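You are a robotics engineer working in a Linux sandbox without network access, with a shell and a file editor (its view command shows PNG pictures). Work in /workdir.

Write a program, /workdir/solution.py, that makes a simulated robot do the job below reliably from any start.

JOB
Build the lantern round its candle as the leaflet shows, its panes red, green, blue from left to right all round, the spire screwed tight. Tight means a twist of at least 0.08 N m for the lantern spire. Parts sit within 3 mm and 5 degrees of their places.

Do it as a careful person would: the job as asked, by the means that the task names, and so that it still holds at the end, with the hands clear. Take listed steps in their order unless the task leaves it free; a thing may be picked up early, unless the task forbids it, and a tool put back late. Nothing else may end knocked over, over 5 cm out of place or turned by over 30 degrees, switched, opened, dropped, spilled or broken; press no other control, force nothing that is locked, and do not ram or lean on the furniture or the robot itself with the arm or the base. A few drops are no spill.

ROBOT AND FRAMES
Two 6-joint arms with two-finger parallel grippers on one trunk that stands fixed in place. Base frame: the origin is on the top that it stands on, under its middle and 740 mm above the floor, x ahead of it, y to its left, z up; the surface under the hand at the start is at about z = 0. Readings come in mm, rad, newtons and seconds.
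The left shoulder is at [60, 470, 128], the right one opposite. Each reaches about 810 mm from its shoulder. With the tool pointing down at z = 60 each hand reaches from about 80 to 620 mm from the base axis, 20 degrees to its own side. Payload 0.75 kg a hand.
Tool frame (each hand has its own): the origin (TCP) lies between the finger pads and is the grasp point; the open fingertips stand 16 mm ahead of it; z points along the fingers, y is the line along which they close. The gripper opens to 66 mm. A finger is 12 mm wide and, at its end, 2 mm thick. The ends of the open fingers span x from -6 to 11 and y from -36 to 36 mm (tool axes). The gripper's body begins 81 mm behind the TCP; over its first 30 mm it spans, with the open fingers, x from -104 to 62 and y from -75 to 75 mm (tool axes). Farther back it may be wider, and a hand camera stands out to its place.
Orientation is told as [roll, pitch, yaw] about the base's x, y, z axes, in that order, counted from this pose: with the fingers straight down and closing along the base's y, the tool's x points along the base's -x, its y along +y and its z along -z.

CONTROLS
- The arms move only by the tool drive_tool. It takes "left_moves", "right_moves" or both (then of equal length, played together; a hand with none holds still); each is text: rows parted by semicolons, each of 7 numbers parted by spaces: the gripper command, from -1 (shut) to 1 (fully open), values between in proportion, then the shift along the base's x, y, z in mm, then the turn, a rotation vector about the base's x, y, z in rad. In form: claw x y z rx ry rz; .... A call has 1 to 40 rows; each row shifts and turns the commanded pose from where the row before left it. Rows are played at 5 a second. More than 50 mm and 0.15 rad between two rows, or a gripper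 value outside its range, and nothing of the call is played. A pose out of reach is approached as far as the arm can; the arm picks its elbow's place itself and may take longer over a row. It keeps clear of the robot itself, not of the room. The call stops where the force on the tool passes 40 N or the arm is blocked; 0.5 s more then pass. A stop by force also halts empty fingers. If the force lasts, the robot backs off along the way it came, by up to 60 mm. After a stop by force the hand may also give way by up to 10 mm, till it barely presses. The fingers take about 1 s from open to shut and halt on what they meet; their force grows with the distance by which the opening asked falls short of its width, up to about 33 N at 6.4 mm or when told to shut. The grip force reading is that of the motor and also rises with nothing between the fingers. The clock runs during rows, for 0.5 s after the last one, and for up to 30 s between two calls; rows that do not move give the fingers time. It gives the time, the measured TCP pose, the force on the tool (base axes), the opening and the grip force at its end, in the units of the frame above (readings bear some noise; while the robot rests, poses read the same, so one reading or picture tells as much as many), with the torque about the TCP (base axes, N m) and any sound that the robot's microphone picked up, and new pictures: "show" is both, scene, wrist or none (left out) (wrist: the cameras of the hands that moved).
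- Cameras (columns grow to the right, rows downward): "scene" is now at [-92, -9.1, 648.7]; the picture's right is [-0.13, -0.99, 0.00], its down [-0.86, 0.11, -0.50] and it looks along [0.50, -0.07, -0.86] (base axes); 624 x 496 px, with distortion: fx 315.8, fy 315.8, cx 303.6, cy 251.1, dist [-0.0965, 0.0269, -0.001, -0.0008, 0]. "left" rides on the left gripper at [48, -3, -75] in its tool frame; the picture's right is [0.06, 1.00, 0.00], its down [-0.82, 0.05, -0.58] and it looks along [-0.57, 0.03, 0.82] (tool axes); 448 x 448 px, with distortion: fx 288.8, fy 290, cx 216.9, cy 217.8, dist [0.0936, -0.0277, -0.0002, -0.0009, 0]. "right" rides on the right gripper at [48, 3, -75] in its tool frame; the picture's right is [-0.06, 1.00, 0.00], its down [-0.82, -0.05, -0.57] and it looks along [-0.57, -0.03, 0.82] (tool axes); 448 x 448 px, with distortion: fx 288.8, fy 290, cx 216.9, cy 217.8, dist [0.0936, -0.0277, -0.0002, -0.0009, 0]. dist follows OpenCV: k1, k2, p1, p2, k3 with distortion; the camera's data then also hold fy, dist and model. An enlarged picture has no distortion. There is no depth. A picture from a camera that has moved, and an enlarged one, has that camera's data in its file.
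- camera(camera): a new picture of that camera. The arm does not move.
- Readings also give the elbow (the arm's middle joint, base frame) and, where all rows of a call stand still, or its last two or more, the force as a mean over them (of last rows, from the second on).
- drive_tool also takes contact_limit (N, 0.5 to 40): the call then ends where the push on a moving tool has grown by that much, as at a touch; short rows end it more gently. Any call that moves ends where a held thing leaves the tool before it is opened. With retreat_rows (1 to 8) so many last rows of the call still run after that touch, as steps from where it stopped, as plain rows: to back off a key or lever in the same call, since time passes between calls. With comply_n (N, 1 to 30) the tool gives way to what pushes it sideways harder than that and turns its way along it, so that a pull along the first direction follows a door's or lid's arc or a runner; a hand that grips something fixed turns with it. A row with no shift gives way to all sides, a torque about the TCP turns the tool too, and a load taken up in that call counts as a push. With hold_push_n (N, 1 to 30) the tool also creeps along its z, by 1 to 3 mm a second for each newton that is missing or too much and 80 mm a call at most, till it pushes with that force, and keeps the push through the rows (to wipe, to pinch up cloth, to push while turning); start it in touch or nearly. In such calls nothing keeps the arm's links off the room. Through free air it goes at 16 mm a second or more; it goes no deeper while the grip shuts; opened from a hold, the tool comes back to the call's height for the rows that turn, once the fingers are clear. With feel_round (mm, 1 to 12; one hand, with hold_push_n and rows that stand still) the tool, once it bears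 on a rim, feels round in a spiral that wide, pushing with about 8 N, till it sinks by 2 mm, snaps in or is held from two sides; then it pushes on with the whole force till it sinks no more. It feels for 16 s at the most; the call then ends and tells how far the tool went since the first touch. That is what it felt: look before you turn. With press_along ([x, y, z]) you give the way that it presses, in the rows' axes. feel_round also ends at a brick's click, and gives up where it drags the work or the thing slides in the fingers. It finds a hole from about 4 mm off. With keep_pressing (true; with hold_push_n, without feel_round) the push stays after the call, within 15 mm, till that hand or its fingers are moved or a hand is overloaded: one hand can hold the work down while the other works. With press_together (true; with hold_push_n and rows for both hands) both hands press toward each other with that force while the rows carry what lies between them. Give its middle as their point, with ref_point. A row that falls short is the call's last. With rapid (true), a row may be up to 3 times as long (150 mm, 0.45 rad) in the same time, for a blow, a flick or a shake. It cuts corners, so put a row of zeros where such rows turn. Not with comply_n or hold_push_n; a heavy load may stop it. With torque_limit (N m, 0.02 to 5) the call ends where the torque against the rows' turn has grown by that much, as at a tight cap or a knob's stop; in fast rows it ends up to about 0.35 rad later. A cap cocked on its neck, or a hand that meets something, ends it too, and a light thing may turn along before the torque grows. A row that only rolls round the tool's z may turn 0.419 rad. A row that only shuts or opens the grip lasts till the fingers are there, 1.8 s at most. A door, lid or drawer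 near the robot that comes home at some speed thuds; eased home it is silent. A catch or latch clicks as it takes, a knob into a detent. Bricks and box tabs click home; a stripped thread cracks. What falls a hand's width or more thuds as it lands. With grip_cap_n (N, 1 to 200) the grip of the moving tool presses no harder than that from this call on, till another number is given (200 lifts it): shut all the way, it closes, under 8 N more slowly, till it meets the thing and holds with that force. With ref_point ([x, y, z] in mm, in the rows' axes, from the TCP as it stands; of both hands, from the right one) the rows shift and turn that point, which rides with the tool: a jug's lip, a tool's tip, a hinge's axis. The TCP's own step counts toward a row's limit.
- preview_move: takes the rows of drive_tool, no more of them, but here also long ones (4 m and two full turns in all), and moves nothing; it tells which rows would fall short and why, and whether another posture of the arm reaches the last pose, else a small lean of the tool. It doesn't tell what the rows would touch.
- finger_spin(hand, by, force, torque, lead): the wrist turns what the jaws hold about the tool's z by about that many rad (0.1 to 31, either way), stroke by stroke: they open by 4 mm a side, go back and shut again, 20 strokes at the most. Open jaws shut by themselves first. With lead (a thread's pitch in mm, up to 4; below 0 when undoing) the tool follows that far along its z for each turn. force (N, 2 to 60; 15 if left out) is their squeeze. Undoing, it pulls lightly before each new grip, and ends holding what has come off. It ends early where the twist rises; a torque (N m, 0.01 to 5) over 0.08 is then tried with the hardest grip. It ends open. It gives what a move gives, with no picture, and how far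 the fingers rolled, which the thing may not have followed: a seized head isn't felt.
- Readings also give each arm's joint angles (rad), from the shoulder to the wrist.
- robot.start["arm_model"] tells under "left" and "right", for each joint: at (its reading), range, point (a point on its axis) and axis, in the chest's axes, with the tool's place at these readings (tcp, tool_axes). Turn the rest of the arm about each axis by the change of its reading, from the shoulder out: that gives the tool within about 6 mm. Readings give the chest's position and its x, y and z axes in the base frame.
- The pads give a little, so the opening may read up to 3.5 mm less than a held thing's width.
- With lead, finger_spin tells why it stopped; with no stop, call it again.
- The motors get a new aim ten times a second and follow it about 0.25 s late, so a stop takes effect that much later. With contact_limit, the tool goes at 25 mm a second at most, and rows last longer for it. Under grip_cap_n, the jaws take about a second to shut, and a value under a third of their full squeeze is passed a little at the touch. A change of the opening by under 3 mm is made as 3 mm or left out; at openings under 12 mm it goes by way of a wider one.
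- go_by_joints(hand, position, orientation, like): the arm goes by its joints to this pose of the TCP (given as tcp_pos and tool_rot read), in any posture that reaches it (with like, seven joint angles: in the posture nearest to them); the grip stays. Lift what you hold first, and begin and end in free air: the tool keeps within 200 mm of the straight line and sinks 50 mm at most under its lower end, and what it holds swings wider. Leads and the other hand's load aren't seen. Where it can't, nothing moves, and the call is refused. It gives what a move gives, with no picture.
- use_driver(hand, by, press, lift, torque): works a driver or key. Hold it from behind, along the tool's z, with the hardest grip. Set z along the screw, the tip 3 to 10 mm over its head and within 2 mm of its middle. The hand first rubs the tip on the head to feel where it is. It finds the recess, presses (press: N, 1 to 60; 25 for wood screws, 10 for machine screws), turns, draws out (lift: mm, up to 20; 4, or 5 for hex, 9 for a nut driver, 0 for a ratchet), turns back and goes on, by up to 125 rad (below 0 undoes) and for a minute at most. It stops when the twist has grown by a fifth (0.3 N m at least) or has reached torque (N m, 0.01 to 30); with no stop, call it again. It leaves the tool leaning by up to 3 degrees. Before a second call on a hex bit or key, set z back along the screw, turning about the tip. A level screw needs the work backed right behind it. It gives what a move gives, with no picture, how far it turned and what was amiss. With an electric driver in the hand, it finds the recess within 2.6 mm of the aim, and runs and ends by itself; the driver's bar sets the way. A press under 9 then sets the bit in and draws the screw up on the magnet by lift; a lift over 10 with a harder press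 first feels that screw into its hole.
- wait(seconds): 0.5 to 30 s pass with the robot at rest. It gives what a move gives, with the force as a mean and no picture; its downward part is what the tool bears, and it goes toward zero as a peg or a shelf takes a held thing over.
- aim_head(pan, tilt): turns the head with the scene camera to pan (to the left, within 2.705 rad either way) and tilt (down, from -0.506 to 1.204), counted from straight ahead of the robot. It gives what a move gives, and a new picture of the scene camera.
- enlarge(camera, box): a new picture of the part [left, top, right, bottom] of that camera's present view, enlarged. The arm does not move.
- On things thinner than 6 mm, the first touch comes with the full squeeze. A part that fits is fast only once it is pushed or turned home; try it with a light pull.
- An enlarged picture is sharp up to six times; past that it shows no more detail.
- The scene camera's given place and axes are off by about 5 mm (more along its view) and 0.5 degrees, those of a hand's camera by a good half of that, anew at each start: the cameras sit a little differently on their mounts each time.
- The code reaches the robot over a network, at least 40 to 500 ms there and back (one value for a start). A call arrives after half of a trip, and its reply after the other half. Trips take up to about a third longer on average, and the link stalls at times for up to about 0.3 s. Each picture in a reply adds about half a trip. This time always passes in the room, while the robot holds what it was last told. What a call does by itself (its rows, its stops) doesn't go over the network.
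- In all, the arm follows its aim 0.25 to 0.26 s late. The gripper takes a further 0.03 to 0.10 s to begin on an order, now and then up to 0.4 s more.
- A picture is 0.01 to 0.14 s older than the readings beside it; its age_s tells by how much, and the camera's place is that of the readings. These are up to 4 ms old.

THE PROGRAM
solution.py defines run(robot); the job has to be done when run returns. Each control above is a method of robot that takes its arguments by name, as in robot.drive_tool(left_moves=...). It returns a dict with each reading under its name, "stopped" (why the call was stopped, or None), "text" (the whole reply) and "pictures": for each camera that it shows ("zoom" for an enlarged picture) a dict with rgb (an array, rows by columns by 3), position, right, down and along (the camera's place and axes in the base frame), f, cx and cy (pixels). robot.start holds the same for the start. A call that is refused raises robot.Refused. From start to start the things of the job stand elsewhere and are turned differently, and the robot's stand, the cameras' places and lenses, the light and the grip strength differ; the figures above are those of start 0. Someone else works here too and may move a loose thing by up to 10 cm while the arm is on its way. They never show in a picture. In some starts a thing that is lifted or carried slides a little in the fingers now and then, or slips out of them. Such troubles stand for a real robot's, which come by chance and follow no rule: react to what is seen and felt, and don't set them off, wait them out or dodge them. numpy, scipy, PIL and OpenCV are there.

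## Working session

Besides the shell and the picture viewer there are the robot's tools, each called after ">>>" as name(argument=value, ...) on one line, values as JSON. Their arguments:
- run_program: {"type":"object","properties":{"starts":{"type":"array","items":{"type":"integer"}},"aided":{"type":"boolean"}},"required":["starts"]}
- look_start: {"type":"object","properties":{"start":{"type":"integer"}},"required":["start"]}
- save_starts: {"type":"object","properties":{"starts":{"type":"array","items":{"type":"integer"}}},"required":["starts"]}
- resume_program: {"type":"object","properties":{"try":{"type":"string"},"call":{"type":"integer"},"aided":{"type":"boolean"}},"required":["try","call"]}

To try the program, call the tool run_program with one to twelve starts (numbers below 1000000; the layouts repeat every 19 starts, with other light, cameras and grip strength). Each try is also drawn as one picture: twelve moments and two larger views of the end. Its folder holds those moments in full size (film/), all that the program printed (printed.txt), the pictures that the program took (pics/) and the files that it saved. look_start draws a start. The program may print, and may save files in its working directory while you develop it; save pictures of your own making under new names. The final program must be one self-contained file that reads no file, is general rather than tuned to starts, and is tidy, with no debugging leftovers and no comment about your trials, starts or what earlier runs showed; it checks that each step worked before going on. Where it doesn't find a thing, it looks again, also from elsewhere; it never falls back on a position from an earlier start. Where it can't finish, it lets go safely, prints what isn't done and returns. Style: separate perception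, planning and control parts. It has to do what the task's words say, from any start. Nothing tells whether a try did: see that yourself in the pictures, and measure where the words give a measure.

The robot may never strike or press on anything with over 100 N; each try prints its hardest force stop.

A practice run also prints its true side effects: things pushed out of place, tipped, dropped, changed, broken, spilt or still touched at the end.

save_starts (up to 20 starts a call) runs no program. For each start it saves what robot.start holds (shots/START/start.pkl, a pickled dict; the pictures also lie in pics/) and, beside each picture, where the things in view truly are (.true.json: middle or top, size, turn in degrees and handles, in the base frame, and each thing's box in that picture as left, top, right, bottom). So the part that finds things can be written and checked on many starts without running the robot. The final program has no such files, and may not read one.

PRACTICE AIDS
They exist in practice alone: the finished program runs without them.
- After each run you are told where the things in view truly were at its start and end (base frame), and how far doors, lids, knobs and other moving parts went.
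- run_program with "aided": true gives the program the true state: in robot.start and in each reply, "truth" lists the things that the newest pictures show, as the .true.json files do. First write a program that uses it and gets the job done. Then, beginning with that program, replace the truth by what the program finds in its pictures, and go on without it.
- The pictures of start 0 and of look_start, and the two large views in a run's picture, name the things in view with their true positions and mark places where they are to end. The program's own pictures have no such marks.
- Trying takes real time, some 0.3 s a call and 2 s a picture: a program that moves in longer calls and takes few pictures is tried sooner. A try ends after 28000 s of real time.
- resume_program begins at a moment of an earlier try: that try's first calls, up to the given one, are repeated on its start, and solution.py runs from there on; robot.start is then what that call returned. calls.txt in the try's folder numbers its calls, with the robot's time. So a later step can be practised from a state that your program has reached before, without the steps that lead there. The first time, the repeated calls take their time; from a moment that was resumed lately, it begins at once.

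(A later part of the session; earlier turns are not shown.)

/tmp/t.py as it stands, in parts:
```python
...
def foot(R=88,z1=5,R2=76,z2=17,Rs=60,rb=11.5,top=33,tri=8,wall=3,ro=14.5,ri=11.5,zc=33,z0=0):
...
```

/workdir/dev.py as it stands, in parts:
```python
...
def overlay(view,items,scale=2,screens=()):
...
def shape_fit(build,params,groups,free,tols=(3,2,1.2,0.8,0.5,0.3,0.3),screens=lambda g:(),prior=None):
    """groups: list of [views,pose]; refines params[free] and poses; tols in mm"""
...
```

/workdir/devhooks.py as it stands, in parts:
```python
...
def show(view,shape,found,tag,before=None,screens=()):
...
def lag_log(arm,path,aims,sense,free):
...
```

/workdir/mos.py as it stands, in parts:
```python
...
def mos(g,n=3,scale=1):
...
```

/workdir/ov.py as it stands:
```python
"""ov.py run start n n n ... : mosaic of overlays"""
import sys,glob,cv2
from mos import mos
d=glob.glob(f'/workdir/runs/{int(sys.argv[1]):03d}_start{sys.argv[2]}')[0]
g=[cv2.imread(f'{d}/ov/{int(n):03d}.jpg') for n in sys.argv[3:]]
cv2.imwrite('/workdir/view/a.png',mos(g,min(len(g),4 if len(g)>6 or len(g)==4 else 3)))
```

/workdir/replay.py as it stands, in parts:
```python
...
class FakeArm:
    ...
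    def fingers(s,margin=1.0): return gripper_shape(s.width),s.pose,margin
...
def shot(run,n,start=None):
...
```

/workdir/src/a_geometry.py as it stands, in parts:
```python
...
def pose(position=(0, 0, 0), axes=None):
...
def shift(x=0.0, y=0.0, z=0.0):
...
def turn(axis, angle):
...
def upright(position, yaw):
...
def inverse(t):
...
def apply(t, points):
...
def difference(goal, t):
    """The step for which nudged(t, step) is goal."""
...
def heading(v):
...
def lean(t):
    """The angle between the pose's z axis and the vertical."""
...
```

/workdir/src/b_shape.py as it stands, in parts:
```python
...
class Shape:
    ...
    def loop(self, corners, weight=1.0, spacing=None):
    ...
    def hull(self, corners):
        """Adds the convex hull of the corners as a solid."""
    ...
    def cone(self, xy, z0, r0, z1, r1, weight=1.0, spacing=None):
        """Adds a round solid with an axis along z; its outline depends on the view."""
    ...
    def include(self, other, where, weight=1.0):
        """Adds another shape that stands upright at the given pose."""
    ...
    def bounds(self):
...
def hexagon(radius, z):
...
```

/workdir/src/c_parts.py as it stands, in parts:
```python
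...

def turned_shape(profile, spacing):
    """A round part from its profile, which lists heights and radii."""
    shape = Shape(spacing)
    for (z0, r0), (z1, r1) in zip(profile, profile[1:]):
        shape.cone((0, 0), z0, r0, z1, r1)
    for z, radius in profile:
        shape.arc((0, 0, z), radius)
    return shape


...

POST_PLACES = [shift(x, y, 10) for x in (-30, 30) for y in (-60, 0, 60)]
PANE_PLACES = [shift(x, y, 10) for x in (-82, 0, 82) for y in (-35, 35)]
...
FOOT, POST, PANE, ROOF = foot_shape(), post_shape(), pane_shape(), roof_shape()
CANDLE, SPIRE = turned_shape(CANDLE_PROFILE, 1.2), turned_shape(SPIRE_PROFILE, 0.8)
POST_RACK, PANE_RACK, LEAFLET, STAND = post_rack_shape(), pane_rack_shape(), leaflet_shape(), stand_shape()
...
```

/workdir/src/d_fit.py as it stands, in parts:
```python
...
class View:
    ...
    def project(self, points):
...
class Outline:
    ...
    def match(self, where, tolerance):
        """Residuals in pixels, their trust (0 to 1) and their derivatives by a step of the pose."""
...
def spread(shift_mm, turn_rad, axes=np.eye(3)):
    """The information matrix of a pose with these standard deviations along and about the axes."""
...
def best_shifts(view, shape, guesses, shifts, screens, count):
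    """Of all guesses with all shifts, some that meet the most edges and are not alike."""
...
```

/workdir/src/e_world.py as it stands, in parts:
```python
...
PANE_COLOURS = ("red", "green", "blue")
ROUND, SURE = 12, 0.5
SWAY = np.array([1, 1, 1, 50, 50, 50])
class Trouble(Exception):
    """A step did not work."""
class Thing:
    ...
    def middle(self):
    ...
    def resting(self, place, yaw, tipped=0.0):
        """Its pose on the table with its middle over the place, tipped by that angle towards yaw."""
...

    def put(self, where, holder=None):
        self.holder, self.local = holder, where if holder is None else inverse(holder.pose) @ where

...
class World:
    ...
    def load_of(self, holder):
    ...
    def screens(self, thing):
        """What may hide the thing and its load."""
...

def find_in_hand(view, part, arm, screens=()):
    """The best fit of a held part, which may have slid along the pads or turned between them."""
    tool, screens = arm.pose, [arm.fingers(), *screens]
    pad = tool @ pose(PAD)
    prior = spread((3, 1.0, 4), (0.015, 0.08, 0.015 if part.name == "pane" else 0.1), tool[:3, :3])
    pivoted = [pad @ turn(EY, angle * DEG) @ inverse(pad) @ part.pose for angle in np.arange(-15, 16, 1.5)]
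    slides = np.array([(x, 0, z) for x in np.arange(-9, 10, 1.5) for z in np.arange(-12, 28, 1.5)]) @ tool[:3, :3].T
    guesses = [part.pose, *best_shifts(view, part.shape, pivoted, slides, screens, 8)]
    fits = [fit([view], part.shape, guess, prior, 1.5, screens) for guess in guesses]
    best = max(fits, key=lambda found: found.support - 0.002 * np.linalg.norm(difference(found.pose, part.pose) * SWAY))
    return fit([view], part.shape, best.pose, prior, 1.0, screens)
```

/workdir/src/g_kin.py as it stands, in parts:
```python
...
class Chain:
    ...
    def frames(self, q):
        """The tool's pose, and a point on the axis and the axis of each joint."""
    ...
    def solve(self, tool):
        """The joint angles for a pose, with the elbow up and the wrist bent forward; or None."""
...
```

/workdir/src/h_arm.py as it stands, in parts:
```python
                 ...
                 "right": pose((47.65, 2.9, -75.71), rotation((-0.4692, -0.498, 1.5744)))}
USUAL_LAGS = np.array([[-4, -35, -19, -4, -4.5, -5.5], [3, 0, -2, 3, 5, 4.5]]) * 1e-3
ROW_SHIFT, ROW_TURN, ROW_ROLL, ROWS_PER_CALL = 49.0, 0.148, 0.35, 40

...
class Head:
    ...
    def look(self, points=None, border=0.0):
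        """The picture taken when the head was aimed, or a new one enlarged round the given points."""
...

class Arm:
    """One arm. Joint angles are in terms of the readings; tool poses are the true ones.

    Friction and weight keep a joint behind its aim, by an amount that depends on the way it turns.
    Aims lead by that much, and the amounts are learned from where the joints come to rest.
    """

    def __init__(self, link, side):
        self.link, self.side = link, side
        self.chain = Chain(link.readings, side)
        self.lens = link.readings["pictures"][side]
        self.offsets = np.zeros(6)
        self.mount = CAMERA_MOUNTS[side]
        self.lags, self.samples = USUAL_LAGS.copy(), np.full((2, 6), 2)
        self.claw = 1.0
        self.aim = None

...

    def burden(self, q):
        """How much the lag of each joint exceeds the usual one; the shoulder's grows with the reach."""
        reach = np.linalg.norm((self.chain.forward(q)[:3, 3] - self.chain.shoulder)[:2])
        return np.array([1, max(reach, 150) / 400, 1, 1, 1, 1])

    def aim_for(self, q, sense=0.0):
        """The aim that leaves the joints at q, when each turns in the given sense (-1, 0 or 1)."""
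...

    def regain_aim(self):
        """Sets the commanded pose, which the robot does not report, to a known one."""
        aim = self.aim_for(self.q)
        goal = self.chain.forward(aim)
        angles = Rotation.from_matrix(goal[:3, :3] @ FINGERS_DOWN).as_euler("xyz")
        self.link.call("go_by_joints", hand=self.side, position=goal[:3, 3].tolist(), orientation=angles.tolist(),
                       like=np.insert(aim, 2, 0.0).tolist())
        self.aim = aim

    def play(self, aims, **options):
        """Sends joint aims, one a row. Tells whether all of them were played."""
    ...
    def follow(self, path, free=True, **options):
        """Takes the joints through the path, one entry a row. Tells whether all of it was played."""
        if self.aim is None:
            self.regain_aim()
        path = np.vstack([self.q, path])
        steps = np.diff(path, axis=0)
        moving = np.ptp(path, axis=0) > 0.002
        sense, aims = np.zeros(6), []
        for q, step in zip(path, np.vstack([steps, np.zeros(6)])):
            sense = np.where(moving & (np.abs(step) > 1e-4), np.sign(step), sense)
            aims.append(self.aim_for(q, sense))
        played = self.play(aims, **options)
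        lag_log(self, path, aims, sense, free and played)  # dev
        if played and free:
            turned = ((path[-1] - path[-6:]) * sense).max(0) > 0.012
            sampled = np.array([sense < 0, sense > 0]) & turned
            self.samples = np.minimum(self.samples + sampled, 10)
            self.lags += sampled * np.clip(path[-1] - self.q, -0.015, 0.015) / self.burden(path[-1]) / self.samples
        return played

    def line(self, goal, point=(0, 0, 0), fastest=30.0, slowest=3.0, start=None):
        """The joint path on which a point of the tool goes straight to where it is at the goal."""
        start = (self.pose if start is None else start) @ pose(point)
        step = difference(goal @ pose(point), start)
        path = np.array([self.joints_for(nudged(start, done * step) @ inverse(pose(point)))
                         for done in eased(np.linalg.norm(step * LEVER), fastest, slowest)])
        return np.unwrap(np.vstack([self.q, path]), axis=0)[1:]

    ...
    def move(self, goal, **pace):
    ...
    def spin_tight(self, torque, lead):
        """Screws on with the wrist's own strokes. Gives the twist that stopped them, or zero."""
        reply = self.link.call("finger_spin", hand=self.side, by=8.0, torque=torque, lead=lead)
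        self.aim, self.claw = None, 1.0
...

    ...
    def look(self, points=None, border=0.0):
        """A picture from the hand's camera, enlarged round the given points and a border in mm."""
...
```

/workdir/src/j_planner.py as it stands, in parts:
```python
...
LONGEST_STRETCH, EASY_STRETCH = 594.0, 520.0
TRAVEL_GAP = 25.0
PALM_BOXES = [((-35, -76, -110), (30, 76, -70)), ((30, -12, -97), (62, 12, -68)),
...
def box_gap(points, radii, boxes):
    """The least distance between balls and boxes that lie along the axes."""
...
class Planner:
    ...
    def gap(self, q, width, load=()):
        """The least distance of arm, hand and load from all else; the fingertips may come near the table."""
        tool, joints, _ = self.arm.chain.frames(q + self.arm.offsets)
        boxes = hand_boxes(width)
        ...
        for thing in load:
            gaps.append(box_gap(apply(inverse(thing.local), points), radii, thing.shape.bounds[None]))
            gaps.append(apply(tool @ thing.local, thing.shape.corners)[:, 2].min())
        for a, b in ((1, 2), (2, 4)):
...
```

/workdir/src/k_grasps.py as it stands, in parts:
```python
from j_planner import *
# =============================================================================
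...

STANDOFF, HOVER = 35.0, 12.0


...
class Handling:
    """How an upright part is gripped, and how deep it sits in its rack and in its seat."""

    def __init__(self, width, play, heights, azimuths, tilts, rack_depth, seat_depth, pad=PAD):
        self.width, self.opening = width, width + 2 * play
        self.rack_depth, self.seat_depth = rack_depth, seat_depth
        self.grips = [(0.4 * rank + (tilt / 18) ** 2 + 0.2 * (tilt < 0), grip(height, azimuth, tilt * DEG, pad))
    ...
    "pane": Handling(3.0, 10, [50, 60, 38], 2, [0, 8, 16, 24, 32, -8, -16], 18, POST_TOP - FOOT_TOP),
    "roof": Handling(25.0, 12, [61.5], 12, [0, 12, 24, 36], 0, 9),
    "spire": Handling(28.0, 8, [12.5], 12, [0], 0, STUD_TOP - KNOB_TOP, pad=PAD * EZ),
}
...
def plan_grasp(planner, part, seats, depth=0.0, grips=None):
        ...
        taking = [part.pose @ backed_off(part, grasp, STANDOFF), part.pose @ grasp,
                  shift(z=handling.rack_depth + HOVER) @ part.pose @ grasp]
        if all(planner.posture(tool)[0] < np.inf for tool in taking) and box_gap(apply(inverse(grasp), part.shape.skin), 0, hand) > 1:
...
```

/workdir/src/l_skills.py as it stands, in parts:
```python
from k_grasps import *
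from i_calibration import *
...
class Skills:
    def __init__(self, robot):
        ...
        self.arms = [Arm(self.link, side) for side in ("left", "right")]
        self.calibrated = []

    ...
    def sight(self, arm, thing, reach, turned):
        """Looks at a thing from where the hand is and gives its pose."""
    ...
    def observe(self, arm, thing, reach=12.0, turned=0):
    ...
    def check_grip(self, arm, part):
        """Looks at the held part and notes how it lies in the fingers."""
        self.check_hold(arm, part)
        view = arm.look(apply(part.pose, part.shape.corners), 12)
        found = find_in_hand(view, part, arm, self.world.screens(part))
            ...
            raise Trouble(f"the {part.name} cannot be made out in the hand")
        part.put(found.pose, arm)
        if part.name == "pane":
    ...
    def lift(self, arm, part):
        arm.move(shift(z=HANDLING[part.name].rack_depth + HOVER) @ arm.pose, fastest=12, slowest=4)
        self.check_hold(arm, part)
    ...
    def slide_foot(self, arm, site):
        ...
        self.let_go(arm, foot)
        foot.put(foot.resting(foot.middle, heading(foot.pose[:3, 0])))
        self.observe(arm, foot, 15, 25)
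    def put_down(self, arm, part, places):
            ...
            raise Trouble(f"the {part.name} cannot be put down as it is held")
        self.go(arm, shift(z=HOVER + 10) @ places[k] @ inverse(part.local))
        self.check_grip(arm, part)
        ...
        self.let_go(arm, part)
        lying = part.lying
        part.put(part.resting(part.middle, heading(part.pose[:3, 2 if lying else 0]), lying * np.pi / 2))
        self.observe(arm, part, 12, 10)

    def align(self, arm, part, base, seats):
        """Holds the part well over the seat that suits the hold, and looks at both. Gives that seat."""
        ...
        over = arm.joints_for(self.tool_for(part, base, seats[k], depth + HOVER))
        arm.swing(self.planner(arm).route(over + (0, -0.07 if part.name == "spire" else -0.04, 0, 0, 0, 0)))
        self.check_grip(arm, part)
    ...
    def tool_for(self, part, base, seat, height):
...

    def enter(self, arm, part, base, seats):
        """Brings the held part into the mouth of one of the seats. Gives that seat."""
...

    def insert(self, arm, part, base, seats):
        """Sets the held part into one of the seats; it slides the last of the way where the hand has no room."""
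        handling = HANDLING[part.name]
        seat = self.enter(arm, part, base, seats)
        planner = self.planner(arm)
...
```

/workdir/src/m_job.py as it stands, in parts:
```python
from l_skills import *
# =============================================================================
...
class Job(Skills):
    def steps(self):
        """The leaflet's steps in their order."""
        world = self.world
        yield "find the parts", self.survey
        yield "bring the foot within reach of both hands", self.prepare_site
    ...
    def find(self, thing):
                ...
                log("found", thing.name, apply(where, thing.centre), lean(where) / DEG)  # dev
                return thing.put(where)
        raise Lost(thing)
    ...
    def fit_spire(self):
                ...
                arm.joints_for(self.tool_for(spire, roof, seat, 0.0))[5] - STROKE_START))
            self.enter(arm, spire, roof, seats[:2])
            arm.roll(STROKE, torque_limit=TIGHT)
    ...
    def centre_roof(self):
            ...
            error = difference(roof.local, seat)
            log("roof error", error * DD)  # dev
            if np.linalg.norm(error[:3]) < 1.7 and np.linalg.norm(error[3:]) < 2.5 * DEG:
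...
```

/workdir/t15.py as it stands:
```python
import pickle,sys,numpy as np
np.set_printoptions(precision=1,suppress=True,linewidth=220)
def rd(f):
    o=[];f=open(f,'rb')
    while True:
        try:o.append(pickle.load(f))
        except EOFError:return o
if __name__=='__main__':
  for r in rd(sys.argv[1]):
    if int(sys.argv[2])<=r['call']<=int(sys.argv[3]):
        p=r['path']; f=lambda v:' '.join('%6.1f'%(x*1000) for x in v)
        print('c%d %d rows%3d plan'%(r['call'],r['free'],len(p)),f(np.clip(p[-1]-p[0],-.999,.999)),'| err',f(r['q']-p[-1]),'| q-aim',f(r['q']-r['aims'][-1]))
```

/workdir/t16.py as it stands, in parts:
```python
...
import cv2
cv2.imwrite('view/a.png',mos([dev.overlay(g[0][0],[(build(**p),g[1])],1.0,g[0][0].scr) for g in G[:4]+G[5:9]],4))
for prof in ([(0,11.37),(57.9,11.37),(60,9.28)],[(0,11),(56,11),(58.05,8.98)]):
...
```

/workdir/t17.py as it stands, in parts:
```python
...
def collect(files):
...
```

```bash
cd /workdir && cat > t18.py <<'E'
from t17 import *
files=sorted(glob.glob('runs/0*/lag.pkl')); R=collect(files)
def X(r,speed=True):
    t=-r['G'][2]; s=r['s']; return np.array([1,s,t,s*t,speed*s*min(r['last3'],100)/100])
W=[]
for j in range(6):
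    S=[r for r in R if r['j']==j and r['moved']>4 and r['last6']>4]
    A=np.array([X(r) for r in S]); y=np.array([r['lag'] for r in S])
    reg=np.diag([0.01,0.01,*( (0.01,0.01) if j==1 else (0.01,50) if j in(2,4) else (50,50)),0.01])
    w=np.linalg.solve(A.T@A+reg,A.T@y); W.append(w)
    out=[]
    for speed in (1,0):
      A=np.array([X(r,speed) for r in S]); w=np.linalg.solve(A.T@A+reg,A.T@y)
      for sig in (0,1,2,3):
        E=[]
        for f in files:
            for side in ('left','right'):
                ww=w.copy(); P=np.eye(5)*sig**2
                for r in S:
                    if r['f']==f and r['side']==side:
                        x=X(r,speed); e=r['lag']-x@ww; E.append(e); K=P@x/(x@P@x+16); ww=ww+K*np.clip(e,-12,12); P=P-np.outer(K,x@P)
        out.append(np.sqrt(np.mean(np.square(E))))
    print(j,len(S),W[-1],np.array(out).round(2).tolist(),'now %.2f'%np.sqrt(np.mean([r['err']**2 for r in S])))
E
python3 t18.py
```

```text
0 183 [-0.7  2.2  0.   0.   1.4] [2.75, 2.68, 2.67, 2.68, 2.78, 2.73, 2.74, 2.76] now 2.82
1 314 [  3.5   2.7 -21.2  13.7   0.3] [4.44, 4.07, 4.09, 4.19, 4.44, 4.07, 4.07, 4.16] now 4.99
2 321 [  0.3   5.  -12.2  -0.3   7. ] [5.42, 5.22, 5.25, 5.28, 5.77, 5.58, 5.61, 5.64] now 5.93
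3 142 [-0.1  2.1 -0.2  0.   1.3] [3.75, 3.76, 3.85, 3.93, 3.75, 3.76, 3.84, 3.92] now 4.07
4 322 [  0.4   1.8 -14.1  -0.1   4.5] [4.99, 4.45, 4.38, 4.41, 5.16, 4.63, 4.57, 4.61] now 4.75
5 203 [-0.2  2.6  0.  -0.   2. ] [4.52, 4.52, 4.59, 4.68, 4.58, 4.58, 4.64, 4.72] now 4.71
```

```bash
cd /workdir && cat > t19.py <<'E'
from replay import *
import cv2
v,W,arm,d=shot(31,38,22)
part=W.load_of(arm)[0]; part.put(d['before'],arm); tool=arm.pose; scr=[arm.fingers(),*W.screens(part)]
pad=tool@pose(PAD); prior=spread((3,1,4),(0.05,0.08,0.1),tool[:3,:3])
res=[]
t0=time.time()
for roll in range(-60,60,15):
    piv=[pad@turn(EY,a*DEG)@inverse(pad)@part.pose@turn(EZ,roll*DEG) for a in np.arange(-24,25,2)]
    slides=np.array([(x,0,z) for x in np.arange(-12,13,1.5) for z in np.arange(-15,30,1.5)])@tool[:3,:3].T
    for g in best_shifts(v,part.shape,piv,slides,scr,3):
        f=fit([v],part.shape,g,prior,1.5,scr); res.append((f.support,roll,f.pose))
res.sort(key=lambda r:-r[0]); print(time.time()-t0)
for s,roll,p in res[:5]: print('%.2f'%s,roll,difference(inverse(tool)@p,inverse(tool)@part.pose)*DD)
v2,_,_,d2=shot(31,47,22)
cv2.imwrite('view/a.png',mos([dev.overlay(v,[(part.shape,part.pose)],1.1,scr),dev.overlay(v,[(part.shape,res[0][2])],1.1,scr),dev.overlay(v2,[],1.1)],3))
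E
python3 t19.py
```

```text
2.9314725399017334
0.58 -15 [-3.21  0.01 25.11  0.01  0.77 10.95]
0.57 -15 [-1.64  0.15 26.25  0.08  1.89 15.77]
0.56 -30 [-3.65 -0.3  27.08  0.28  1.09 23.2 ]
0.56 -15 [-2.96  0.03 25.19  0.02  0.92 10.65]
0.55 0 [-7.18 -0.53 29.44  0.06  0.12  2.02]
```

View /workdir/view/a.png

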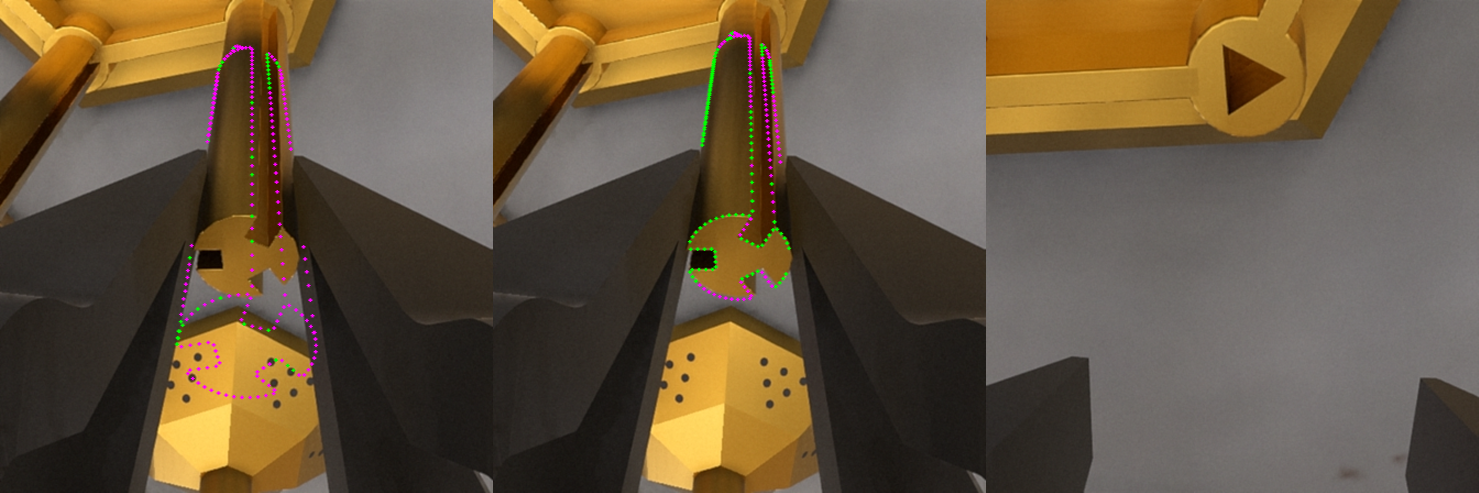

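```bash
cd /workdir
cat > t20.py <<'E'
from replay import *
import cv2
ims=[]
for n in (91,92,94,100,97,98,95,96):
    v,W,arm,d=shot(31,n,24); t=W.roof if 'roof' in d['tag'] else W.spire
    scr=[arm.fingers(),*W.screens(t)]
    ims.append(dev.overlay(v,[(t.shape,d['found'])],1.0,scr))
cv2.imwrite('view/a.png',mos(ims,4))
E
python3 t20.py
```

```text
(no output)
```

View /workdir/view/a.png

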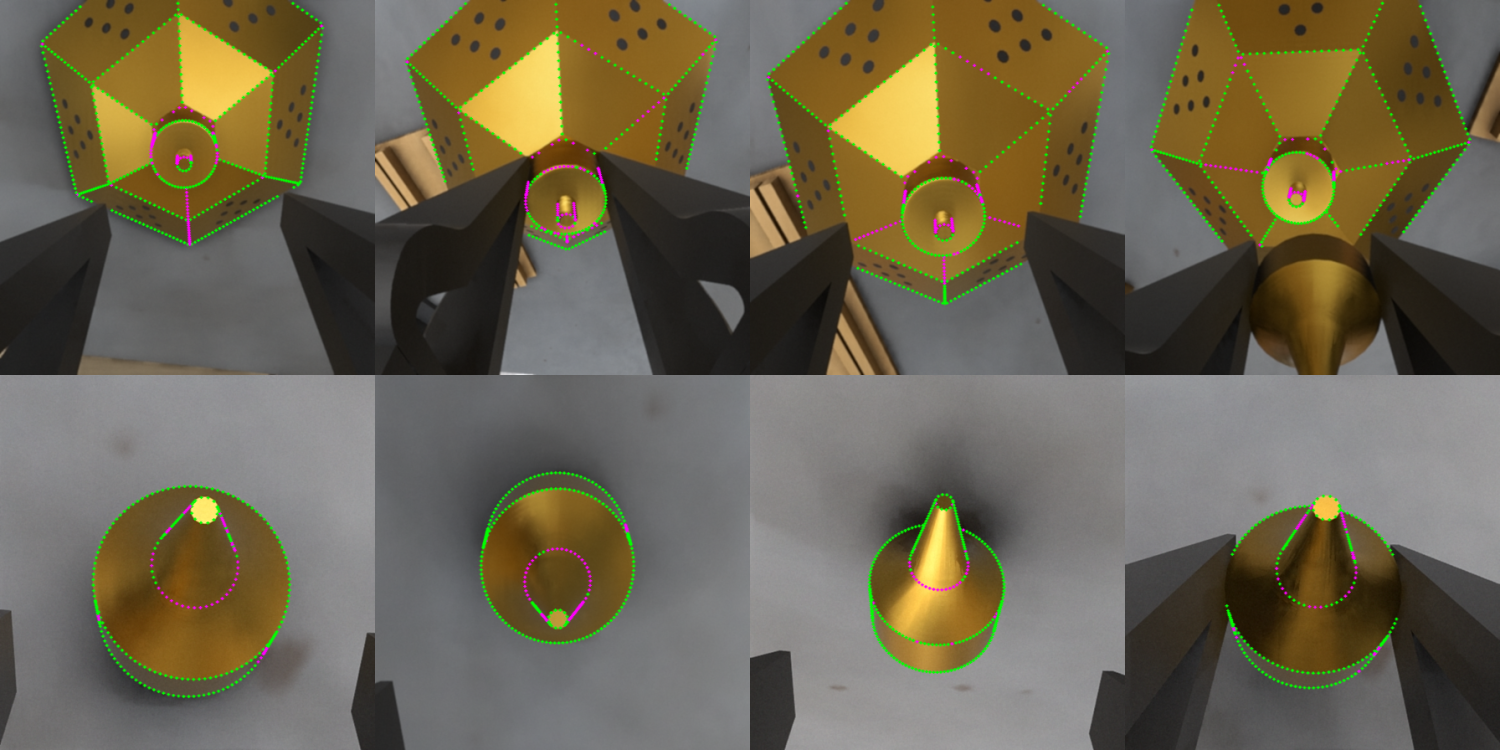

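```bash
cd /workdir && cat > t21.py <<'E'
from replay import *
import cv2
ims=[]
for n in (91,94,100,104):
    v,W,arm,d=shot(31,n,24); c=v.project(apply(d['found'],(0,0,66))).astype(int)
    im=dev.overlay(v,[(ROOF,d['found'])],4,[arm.fingers()]); raw=cv2.resize(v.rgb[...,::-1],None,fx=4,fy=4,interpolation=cv2.INTER_CUBIC)
    s=np.s_[max(0,c[1]*4-280):c[1]*4+280,c[0]*4-280:c[0]*4+280]; ims+=[im[s]]
cv2.imwrite('view/a.png',mos(ims,4))
E
python3 t21.py
```

```text
(no output)
```

View /workdir/view/a.png

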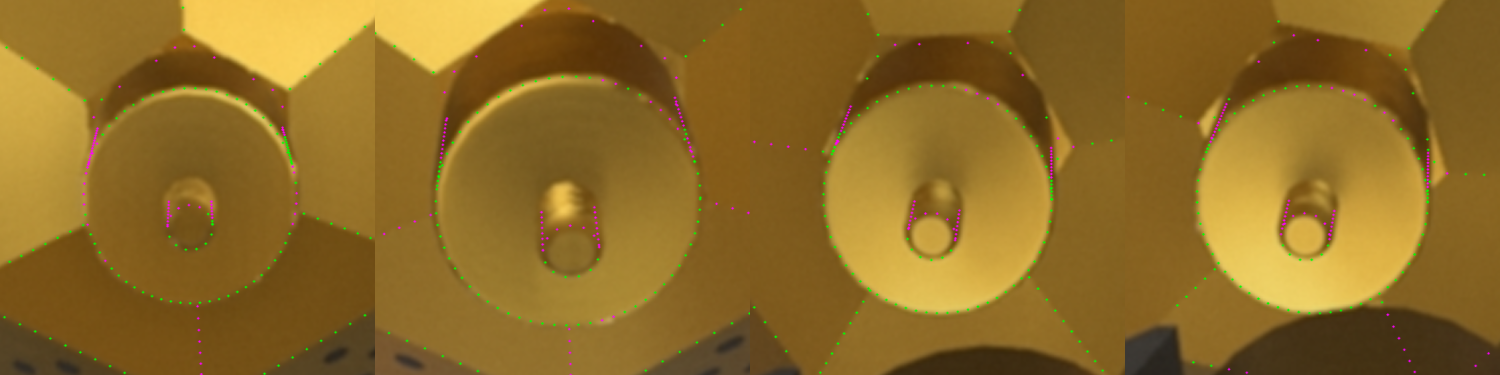

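```bash
cd /workdir && cat > t22.py <<'E'
from replay import *
import cv2
def build(kr,kz,kr2,kz2,sr,sz,tr,tz,z0,z1,r1,z2,r2):
    shape = Shape(2.5)
    tiers = [hexagon(radius, z) for z, radius in [(0,73.5),(z0,73.5),(z1,r1),(z2,r2)]]
    for tier in tiers[:3]: shape.loop(tier,spacing=3.1)
    for lower, upper in zip(tiers, tiers[1:]):
        for a, b in zip(lower, upper): shape.line(a, b,spacing=3.3)
    shape.hull(np.vstack(tiers))
    shape.cone((0,0),z2,kr,kz,kr,spacing=1.2); shape.arc((0,0,kz),kr,spacing=1.2); shape.arc((0,0,z2),kr,spacing=1.2)
    shape.cone((0,0),kz,kr,kz2,kr2,weight=0); shape.arc((0,0,kz2),kr2,spacing=1.2)
    shape.cone((0,0),kz2,sr,sz,sr,spacing=1.0); shape.cone((0,0),sz,sr,tz,tr,weight=0); shape.arc((0,0,tz),tr,spacing=0.8); shape.arc((0,0,sz),sr,spacing=0.8)
    return shape
G=[]
for n in (91,92,93,94,100,102,104):
    v,W,arm,d=shot(31,n,24); v.scr=[arm.fingers(),*W.screens(W.roof)]; G.append([[v],d['found']])
P=dict(kr=13,kz=69.8,kr2=12.1,kz2=70.8,sr=3,sz=79.2,tr=2.1,tz=80,z0=12,z1=37,r1=44,z2=51.5,r2=14)
p=dev.shape_fit(build,P,G,['kr','kz','kr2','kz2','sr','sz','tr','tz','z1','r1','z2','r2'],screens=lambda g:g[0][0].scr,tols=(0.6,0.5,0.3,0.3,0.3))
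ims=[]
for g in G[2:6]:
    v=g[0][0]; c=v.project(apply(g[1],(0,0,66))).astype(int)
    im=dev.overlay(v,[(build(**p),g[1])],3.5,v.scr); c=(c*3.5).astype(int); ims+=[im[max(0,c[1]-280):c[1]+280,c[0]-280:c[0]+280]]
cv2.imwrite('view/a.png',mos(ims,4))
E
python3 t22.py
```

```text
rms px 0.28 support 0.82 {'kr': '12.85+-0.02', 'kz': '70.32+-0.09', 'kr2': '12.25+-0.02', 'kz2': '71.30+-0.09', 'sr': '3.01+-0.02', 'sz': '78.76+-0.11', 'tr': '1.89+-0.02', 'tz': '79.95+-0.11', 'z1': '37.06+-0.09', 'r1': '43.97+-0.03', 'z2': '50.67+-0.11', 'r2': '15.43+-0.23'}
```

View /workdir/view/a.png

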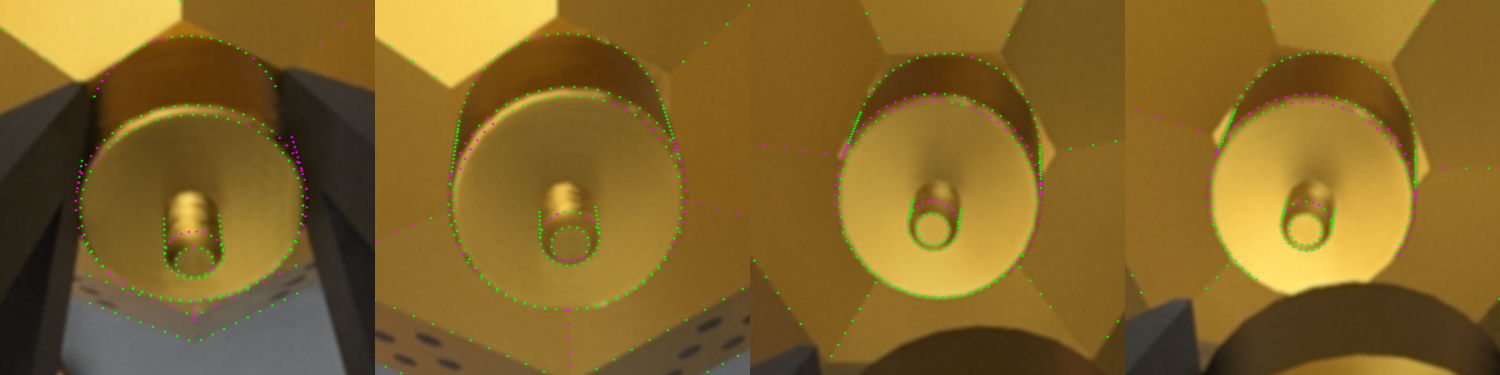

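```bash
cd /workdir && python3 - <<'E'
import re
def sub(path,old,new,count=1):
    s=open(path).read(); assert s.count(old)>=1,(path,old); open(path,'w').write(s.replace(old,new,count))
open('ed.py','w').write('''def sub(path,old,new,count=1):
    path='/workdir/src/'+path+'.py'; s=open(path).read(); assert s.count(old)>=1,(path,old); open(path,'w').write(s.replace(old,new,count))
def between(path,start,end,new):
    """replaces from start up to (not including) end; end None = to the end of the file"""
    path='/workdir/src/'+path+'.py'; s=open(path).read(); a=s.index(start); b=len(s) if end is None else s.index(end,a+1); open(path,'w').write(s[:a]+new+s[b:])
''')
from ed import *
between('c_parts','def turned_shape','POST_PLACES','''def turned_shape(profile, spacing, smooth=()):
    """A round part from its profile, which lists heights and radii; at some heights no edge shows."""
    shape = Shape(spacing)
    for (z0, r0), (z1, r1) in zip(profile, profile[1:]):
        shape.cone((0, 0), z0, r0, z1, r1)
    for z, radius in profile:
        if z not in smooth:
            shape.arc((0, 0, z), radius)
    return shape


KNOB_TOP, STUD_TOP = 71.0, 80.0
CANDLE_PROFILE = [(0, 9), (2, 11), (58, 11), (60, 9)]
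SPIRE_PROFILE = [(0, 10), (4, 14), (17, 14), (24, 5.8), (42, 1.5)]
ROOF_PROFILE = [(0, 73.5), (12, 73.5), (37, 44), (50.8, 15.2)]
KNOB_PROFILE = [(50.8, 12.85), (70.3, 12.85), (KNOB_TOP, 12.3)]
STUD_PROFILE = [(KNOB_TOP, 3), (79, 3), (STUD_TOP, 1.9)]


def roof_shape():
    """Origin under the middle; a corner lies on the x axis."""
    shape = Shape(2.5)
    tiers = [hexagon(radius, z) for z, radius in ROOF_PROFILE]
    for lower, upper in zip(tiers, tiers[1:]):
        shape.loop(lower)
        for a, b in zip(lower, upper):
            shape.line(a, b)
    shape.hull(np.vstack(tiers))
    shape.include(turned_shape(KNOB_PROFILE, 1.2), np.eye(4), 0.6)
    shape.include(turned_shape(STUD_PROFILE, 1.0, smooth=(KNOB_TOP, 79)), np.eye(4))
    return shape


''')
sub('c_parts','turned_shape(SPIRE_PROFILE, 0.8)','turned_shape(SPIRE_PROFILE, 0.8, smooth=(24,))')
sub('k_grasps','"roof": Handling(25.0','"roof": Handling(26.0')
# lag model
between('h_arm','USUAL_LAGS','ROW_SHIFT','')
between('h_arm','class Arm:','    def __init__(self, link, side)','''class Lags:
    """How far friction and weight keep each joint behind its aim; learned from where the joints come to rest."""

    USUAL = 1e-3 * np.array([[-0.7, 2.2, 0, 0, 1.4], [3.5, 2.7, -21.2, 13.7, 0.3], [0.3, 5.0, -12.2, 0, 7.0],
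                             [0, 2.1, 0, 0, 1.3], [0.4, 1.8, -14.1, 0, 4.5], [0, 2.6, 0, 0, 2.0]])

    def __init__(self, chain):
        self.chain = chain
        self.weights = self.USUAL.copy()
        self.doubts = np.tile(0.1 * np.eye(5), (6, 1, 1))

    def terms(self, q, sense, pace):
        """For each joint: one, the way it turns (-1, 0 or 1), the lever of the hand's weight, and their products."""
        tool, points, axes = self.chain.frames(q)
        lever = np.cross(apply(tool, (-10, 0, -90)) - points, axes)[:, 2] / 400
        return np.stack(np.broadcast_arrays(1.0, sense, lever, sense * lever, sense * pace), 1)

    def at(self, q, sense=0.0, pace=0.0):
        return (self.weights * self.terms(q, sense, pace)).sum(1)

    def learn(self, q, sense, pace, errors, joints):
        for joint, terms in zip(joints, self.terms(q, sense, pace)[joints]):
            along = self.doubts[joint] @ terms
            gain = along / (terms @ along + 1)
            self.weights[joint] += gain * np.clip(errors[joint], -0.012, 0.012)
            self.doubts[joint] -= np.outer(gain, along)


class Arm:
    """One arm. Joint angles are in terms of the readings; tool poses are the true ones."""

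''')
sub('h_arm','        self.lags, self.samples = USUAL_LAGS.copy(), np.full((2, 6), 2)\n','        self.lags = Lags(self.chain)\n')
between('h_arm','    def burden','    def regain_aim','')
sub('h_arm','aim = self.aim_for(self.q)','aim = self.q + self.lags.at(self.q)')
between('h_arm','        moving = np.ptp','    def line','''        moving = np.ptp(path, axis=0) > 0.0012
        pace = np.minimum(np.abs(steps[-3:].sum(0)) / 0.1, 1.0)
        sense, aims = np.zeros(6), []
        for q, step in zip(path, np.vstack([steps, np.zeros(6)])):
            sense = np.where(moving & (np.abs(step) > 1e-4), np.sign(step), sense)
            aims.append(q + self.lags.at(q, sense, pace))
        played = self.play(aims, **options)
        lag_log(self, path, aims, sense, free and played)  # dev
        if played and free:
            turned = np.minimum(path[-1] * sense, self.q * sense) - (path[-7:] * sense).min(0) > 0.004
            self.lags.learn(path[-1], sense, pace, path[-1] - self.q, np.flatnonzero(turned))
        return played

''')
# planner: loads may slide
sub('j_planner','TRAVEL_GAP = 25.0','TRAVEL_GAP, SLIDE = 25.0, 20.0')
sub('j_planner','''        """The least distance of arm, hand and load from all else; the fingertips may come near the table."""''','''        """The least distance of arm, hand and a load that may have slid from all else.

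        The fingertips may come near the table.
        """''')
sub('j_planner','''            gaps.append(box_gap(apply(inverse(thing.local), points), radii, thing.shape.bounds[None]))
            gaps.append(apply(tool @ thing.local, thing.shape.corners)[:, 2].min())''','''            slid = shift(z=-SLIDE) @ tool @ thing.local
            gaps.append(box_gap(apply(inverse(slid), self.points[near]), radii, thing.shape.bounds[None]))
            gaps.append(apply(slid, thing.shape.corners)[:, 2].min())''')
sub('k_grasps','STANDOFF, HOVER = 35.0, 12.0','STANDOFF, HOVER = 35.0, 12.0\nCARRY = HOVER + SLIDE + 2')
sub('k_grasps','shift(z=handling.rack_depth + HOVER) @ part.pose','shift(z=handling.rack_depth + CARRY) @ part.pose')
sub('l_skills','rack_depth + HOVER) @ arm.pose, fastest=12','rack_depth + CARRY) @ arm.pose, fastest=12')
sub('l_skills','shift(z=HOVER + 10) @ places[k]','shift(z=CARRY) @ places[k]')
# wide second look
between('e_world','def find_in_hand',None,'''def find_in_hand(view, part, arm, screens, stray):
    """The best fit of a held part, which may have slid along the pads or turned between them.

    The range of the search grows with stray, which is 1 for a small slide.
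    """
    tool, screens = arm.pose, [arm.fingers(), *screens]
    pad = tool @ pose(PAD)
    prior = spread((3, 1.0, 4), (0.015, 0.08, 0.015 if part.name == "pane" else 0.1), tool[:3, :3])
    rolls = (0, -15, 15) if part.name in ("post", "roof") and stray > 1 else (0,)
    pivoted = [pad @ turn(EY, angle * DEG) @ inverse(pad) @ part.pose @ turn(EZ, roll * DEG)
               for angle in np.arange(-15 * stray, 15 * stray + 1, 1.5) for roll in rolls]
    slides = np.array([(x, 0, z) for x in np.arange(-6 - 3 * stray, 7 + 3 * stray, 1.5)
                       for z in np.arange(-9 - 3 * stray, 25 + 3 * stray, 1.5)]) @ tool[:3, :3].T
    guesses = [part.pose, *best_shifts(view, part.shape, pivoted, slides, screens, 8 * stray)]
    fits = [fit([view], part.shape, guess, prior, 1.5, screens) for guess in guesses]
    best = max(fits, key=lambda found: found.support - 0.002 * np.linalg.norm(difference(found.pose, part.pose) * SWAY))
    return fit([view], part.shape, best.pose, prior, 1.0, screens)
''')
sub('e_world','ROUND, SURE = 12, 0.5','ROUND = 12\nSURE, CERTAIN = 0.55, 0.74')
between('l_skills','        view = arm.look(apply(part.pose, part.shape.corners), 12)','        part.put(found.pose, arm)','''        for stray in (1, 3):
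            view = arm.look(apply(part.pose, part.shape.corners), 14 * stray)
            found = find_in_hand(view, part, arm, self.world.screens(part), stray)
            show(view, part.shape, found, "held " + part.name, part.pose)  # dev
            if found.support > CERTAIN:
                break
        if found.support < SURE:
            raise Trouble(f"the {part.name} cannot be made out in the hand")
''')
# entering
between('l_skills','    def enter','    def insert','''    def centre_over(self, arm, part, base, seat):
        """Steers the held part over the seat's mouth till the readings show it near enough to the middle."""
        handling = HANDLING[part.name]
        for height in (9, 7, 5, 7, 5, 4):
            arm.move(self.tool_for(part, base, seat, handling.seat_depth + height), point=part.local[:3, 3], fastest=8, slowest=2)
            log("  over", self.offset(part, base, seat))  # dev
            if np.linalg.norm(self.offset(part, base, seat)[:2]) < handling.aim:
                break

    def enter(self, arm, part, base, seats, entered):
        """Brings the held part into the mouth of one of the seats, as entered() tells. Gives that seat."""
        depth = HANDLING[part.name].seat_depth
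        for _ in range(8):
            seat = self.align(arm, part, base, seats)
            self.centre_over(arm, part, base, seat)
            self.lower(arm, part, base, seat, depth - 7, 3)
            if entered(arm, part, base, seat):
                return seat
            self.hoist(arm, depth + HOVER - self.offset(part, base, seat)[2])
        raise Trouble(f"the {part.name} does not go in")

    def hoist(self, arm, height):
        arm.follow(arm.line(shift(z=height) @ arm.pose, fastest=8, slowest=2), free=False)

    def sunk_in(self, arm, part, base, seat):
        """Whether the hand got low enough, and the part did not merely slide in the fingers."""
        depth = HANDLING[part.name].seat_depth
        if self.offset(part, base, seat)[2] > depth - 3.5:
            return False
        self.check_grip(arm, part)
        offset = self.offset(part, base, seat)
        log("  seen", offset)  # dev
        return offset[2] < depth - 3 and np.linalg.norm(offset[:2]) < 3

    def caught(self, arm, part, base, seat):
        """Whether the thread has caught: the base then follows a light lift."""
        before, start = self.sight(arm, base, 5, 0), arm.pose
        for _ in range(3):
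            if arm.pose[2, 3] - start[2, 3] < 3:
                self.hoist(arm, 5 - arm.pose[2, 3] + start[2, 3])
        lifted = arm.pose[2, 3] - start[2, 3]
        risen = (self.sight(arm, base, 7, 0) - before)[2, 3]
        log("  lifted", lifted, "risen", risen)  # dev
        if risen > 0.4 * lifted:
            arm.follow(arm.line(start, fastest=3, slowest=2), free=False)
        return risen > 0.4 * lifted

''')
sub('l_skills','seat = self.enter(arm, part, base, seats)','seat = self.enter(arm, part, base, seats, self.sunk_in)')
sub('m_job','self.enter(arm, spire, roof, seats[:2])','self.enter(arm, spire, roof, seats[:2], self.caught)')
sub('k_grasps','rack_depth, seat_depth, pad=PAD):','rack_depth, seat_depth, aim=1.0, pad=PAD):')
sub('k_grasps','self.rack_depth, self.seat_depth = rack_depth, seat_depth','self.rack_depth, self.seat_depth, self.aim = rack_depth, seat_depth, aim')
sub('k_grasps','STUD_TOP - KNOB_TOP, pad=','STUD_TOP - KNOB_TOP, aim=0.7, pad=')
sub('k_grasps','"""How an upright part is gripped, and how deep it sits in its rack and in its seat."""','"""How an upright part is gripped, how deep it sits in its rack and in its seat, and how well to aim it."""')
# things rest on the table
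sub('e_world','''    def put(self''','''    def settled(self, where):
        """The pose of rest on the table that is nearest to the given one."""
        if lean(where) < 20 * DEG:
            where = upright(where[:3, 3], heading(where[:3, 0]))
        return shift(z=-apply(where, self.shape.corners)[:, 2].min()) @ where

    def put(self''')
sub('m_job','return thing.put(where)','return thing.put(thing.settled(where))')
sub('l_skills','foot.put(foot.resting(foot.middle, heading(foot.pose[:3, 0])))','foot.put(foot.settled(foot.pose))')
between('l_skills','        lying = part.lying','        self.observe(arm, part, 12, 10)','        part.put(part.settled(part.pose))\n')
E
cat > t23.py <<'E'
from replay import *
for st,ns in ((24,(25,27,92,93,96,99,101)),(22,(15,17,19,38,41))):
  for n in ns:
    v,W,arm,d=shot(31,n,st); part=W.load_of(arm)[0]; part.put(d['before'],arm)
    for stray in (1,3):
        t=time.time(); f=find_in_hand(v,part,arm,W.screens(part),stray); print(st,n,part.name,stray,'%.2f %.1fs'%(f.support,time.time()-t),difference(inverse(arm.pose)@f.pose,part.local)*DD)
        if f.support>CERTAIN: break
E
python3 t23.py
```

```text
24 25 candle 1 0.93 0.3s [-3.69 -0.22 -3.41  0.13  0.15 -1.33]
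24 27 candle 1 0.93 0.3s [ 3.5   0.48 -1.24 -0.18  4.63  2.02]
24 92 roof 1 0.84 0.6s [-2.46 -0.11 -2.36  0.07 -0.1  -0.07]
24 93 roof 1 0.81 0.6s [ 0.1   0.03  0.01  0.12  0.08 -0.03]
24 96 spire 1 0.85 0.3s [-2.53  0.24  1.27 -0.   -0.36 -0.26]
24 99 spire 1 0.91 0.3s [-3.17 -0.32 -4.85 -0.   -0.31  4.18]
24 101 spire 1 0.90 0.3s [-0.17 -0.02  0.02  0.16  0.03  7.34]
22 15 candle 1 0.95 0.2s [ 3.07 -0.04  1.05  0.24  0.32  0.07]
22 17 candle 1 0.97 0.2s [ 5.49  0.94 -0.99 -1.17  7.15  4.32]
22 19 candle 1 0.93 0.2s [ 5.93 -0.19 -1.85  0.1   7.92 -0.52]
22 38 post 1 0.58 0.3s [-7.07 -0.55 29.27  0.09  0.12  1.13]
22 38 post 3 0.95 2.0s [ 8.76  1.69 22.31 -0.45  6.16  8.83]
22 41 post 1 0.55 0.3s [10.06  0.91  6.18 -0.29  7.5   7.47]
22 41 post 3 0.90 1.7s [19.22  2.03 -7.17 -0.33  8.08  7.86]
```

```bash
cd /workdir && python3 - <<'E'
from ed import *
sub('j_planner','SLIDE = 25.0, 20.0','SLIDE = 25.0, 24.0')
sub('l_skills','-0.07 if part.name == "spire" else -0.04','-0.07 if part.name == "spire" else -0.055')
E
cat > lg.py <<'E'
"""lg.py run [start]: short digest of the logs"""
import sys,glob,re
for d in sorted(glob.glob(f'/workdir/runs/{int(sys.argv[1]):03d}_start{sys.argv[2] if len(sys.argv)>2 else "*"}')):
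    print('#####',d[14:]); out=None
    for l in open(d+'/log.txt'):
        m=re.match(r'\s*([\d.]+) c(\d+) (.*)',l)
        if not m: continue
        t,c,x=m.groups(); x=x.strip()
        nums=lambda s:[float(v) for v in re.findall(r'-?\d+\.?\d*',s[s.rindex('['):])]
        if x.startswith('=='):
            if out: print(out)
            out=f'{float(t):.0f}s c{c} {x[3:].replace(" in its socket","").replace("slide in ","")}:'
        elif 'TROUBLE' in x or 'STOPPED' in x: out+=f' <<c{c} {x[:90]}>>'
        elif x.startswith('lower') and not x.startswith('lower -'): out+=' p'
        elif x.startswith('lifted') or x.startswith('finger_spin') or x.startswith('roof error'): out+=' ('+x[:110]+')'
        elif x.startswith('stroke'): out+=' s'+x.split()[1]
        elif x.startswith('calibrated'): out+=' cal'+x.split()[-1]
        elif x.startswith('['):
            n=re.match(r'\[(\d+)\] (.*) sup ([\d.]+)',x)
            if not n: continue
            if 'search' in x:
                if 'find the parts' not in out: out+=f' #{n[1]}:{n[2][:24]}'
                continue
            v=nums(x) if x.endswith(']') else [0]*6
            big=max(map(abs,v[:3]))>(6 if 'held' in x else 8)
            if float(n[3])<0.7 or big: out+=f' #{n[1]}:{n[2]} {n[3]}'+(str([round(a) for a in v]) if big else '')
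    print(out)
E
```

```text
(no output)
```

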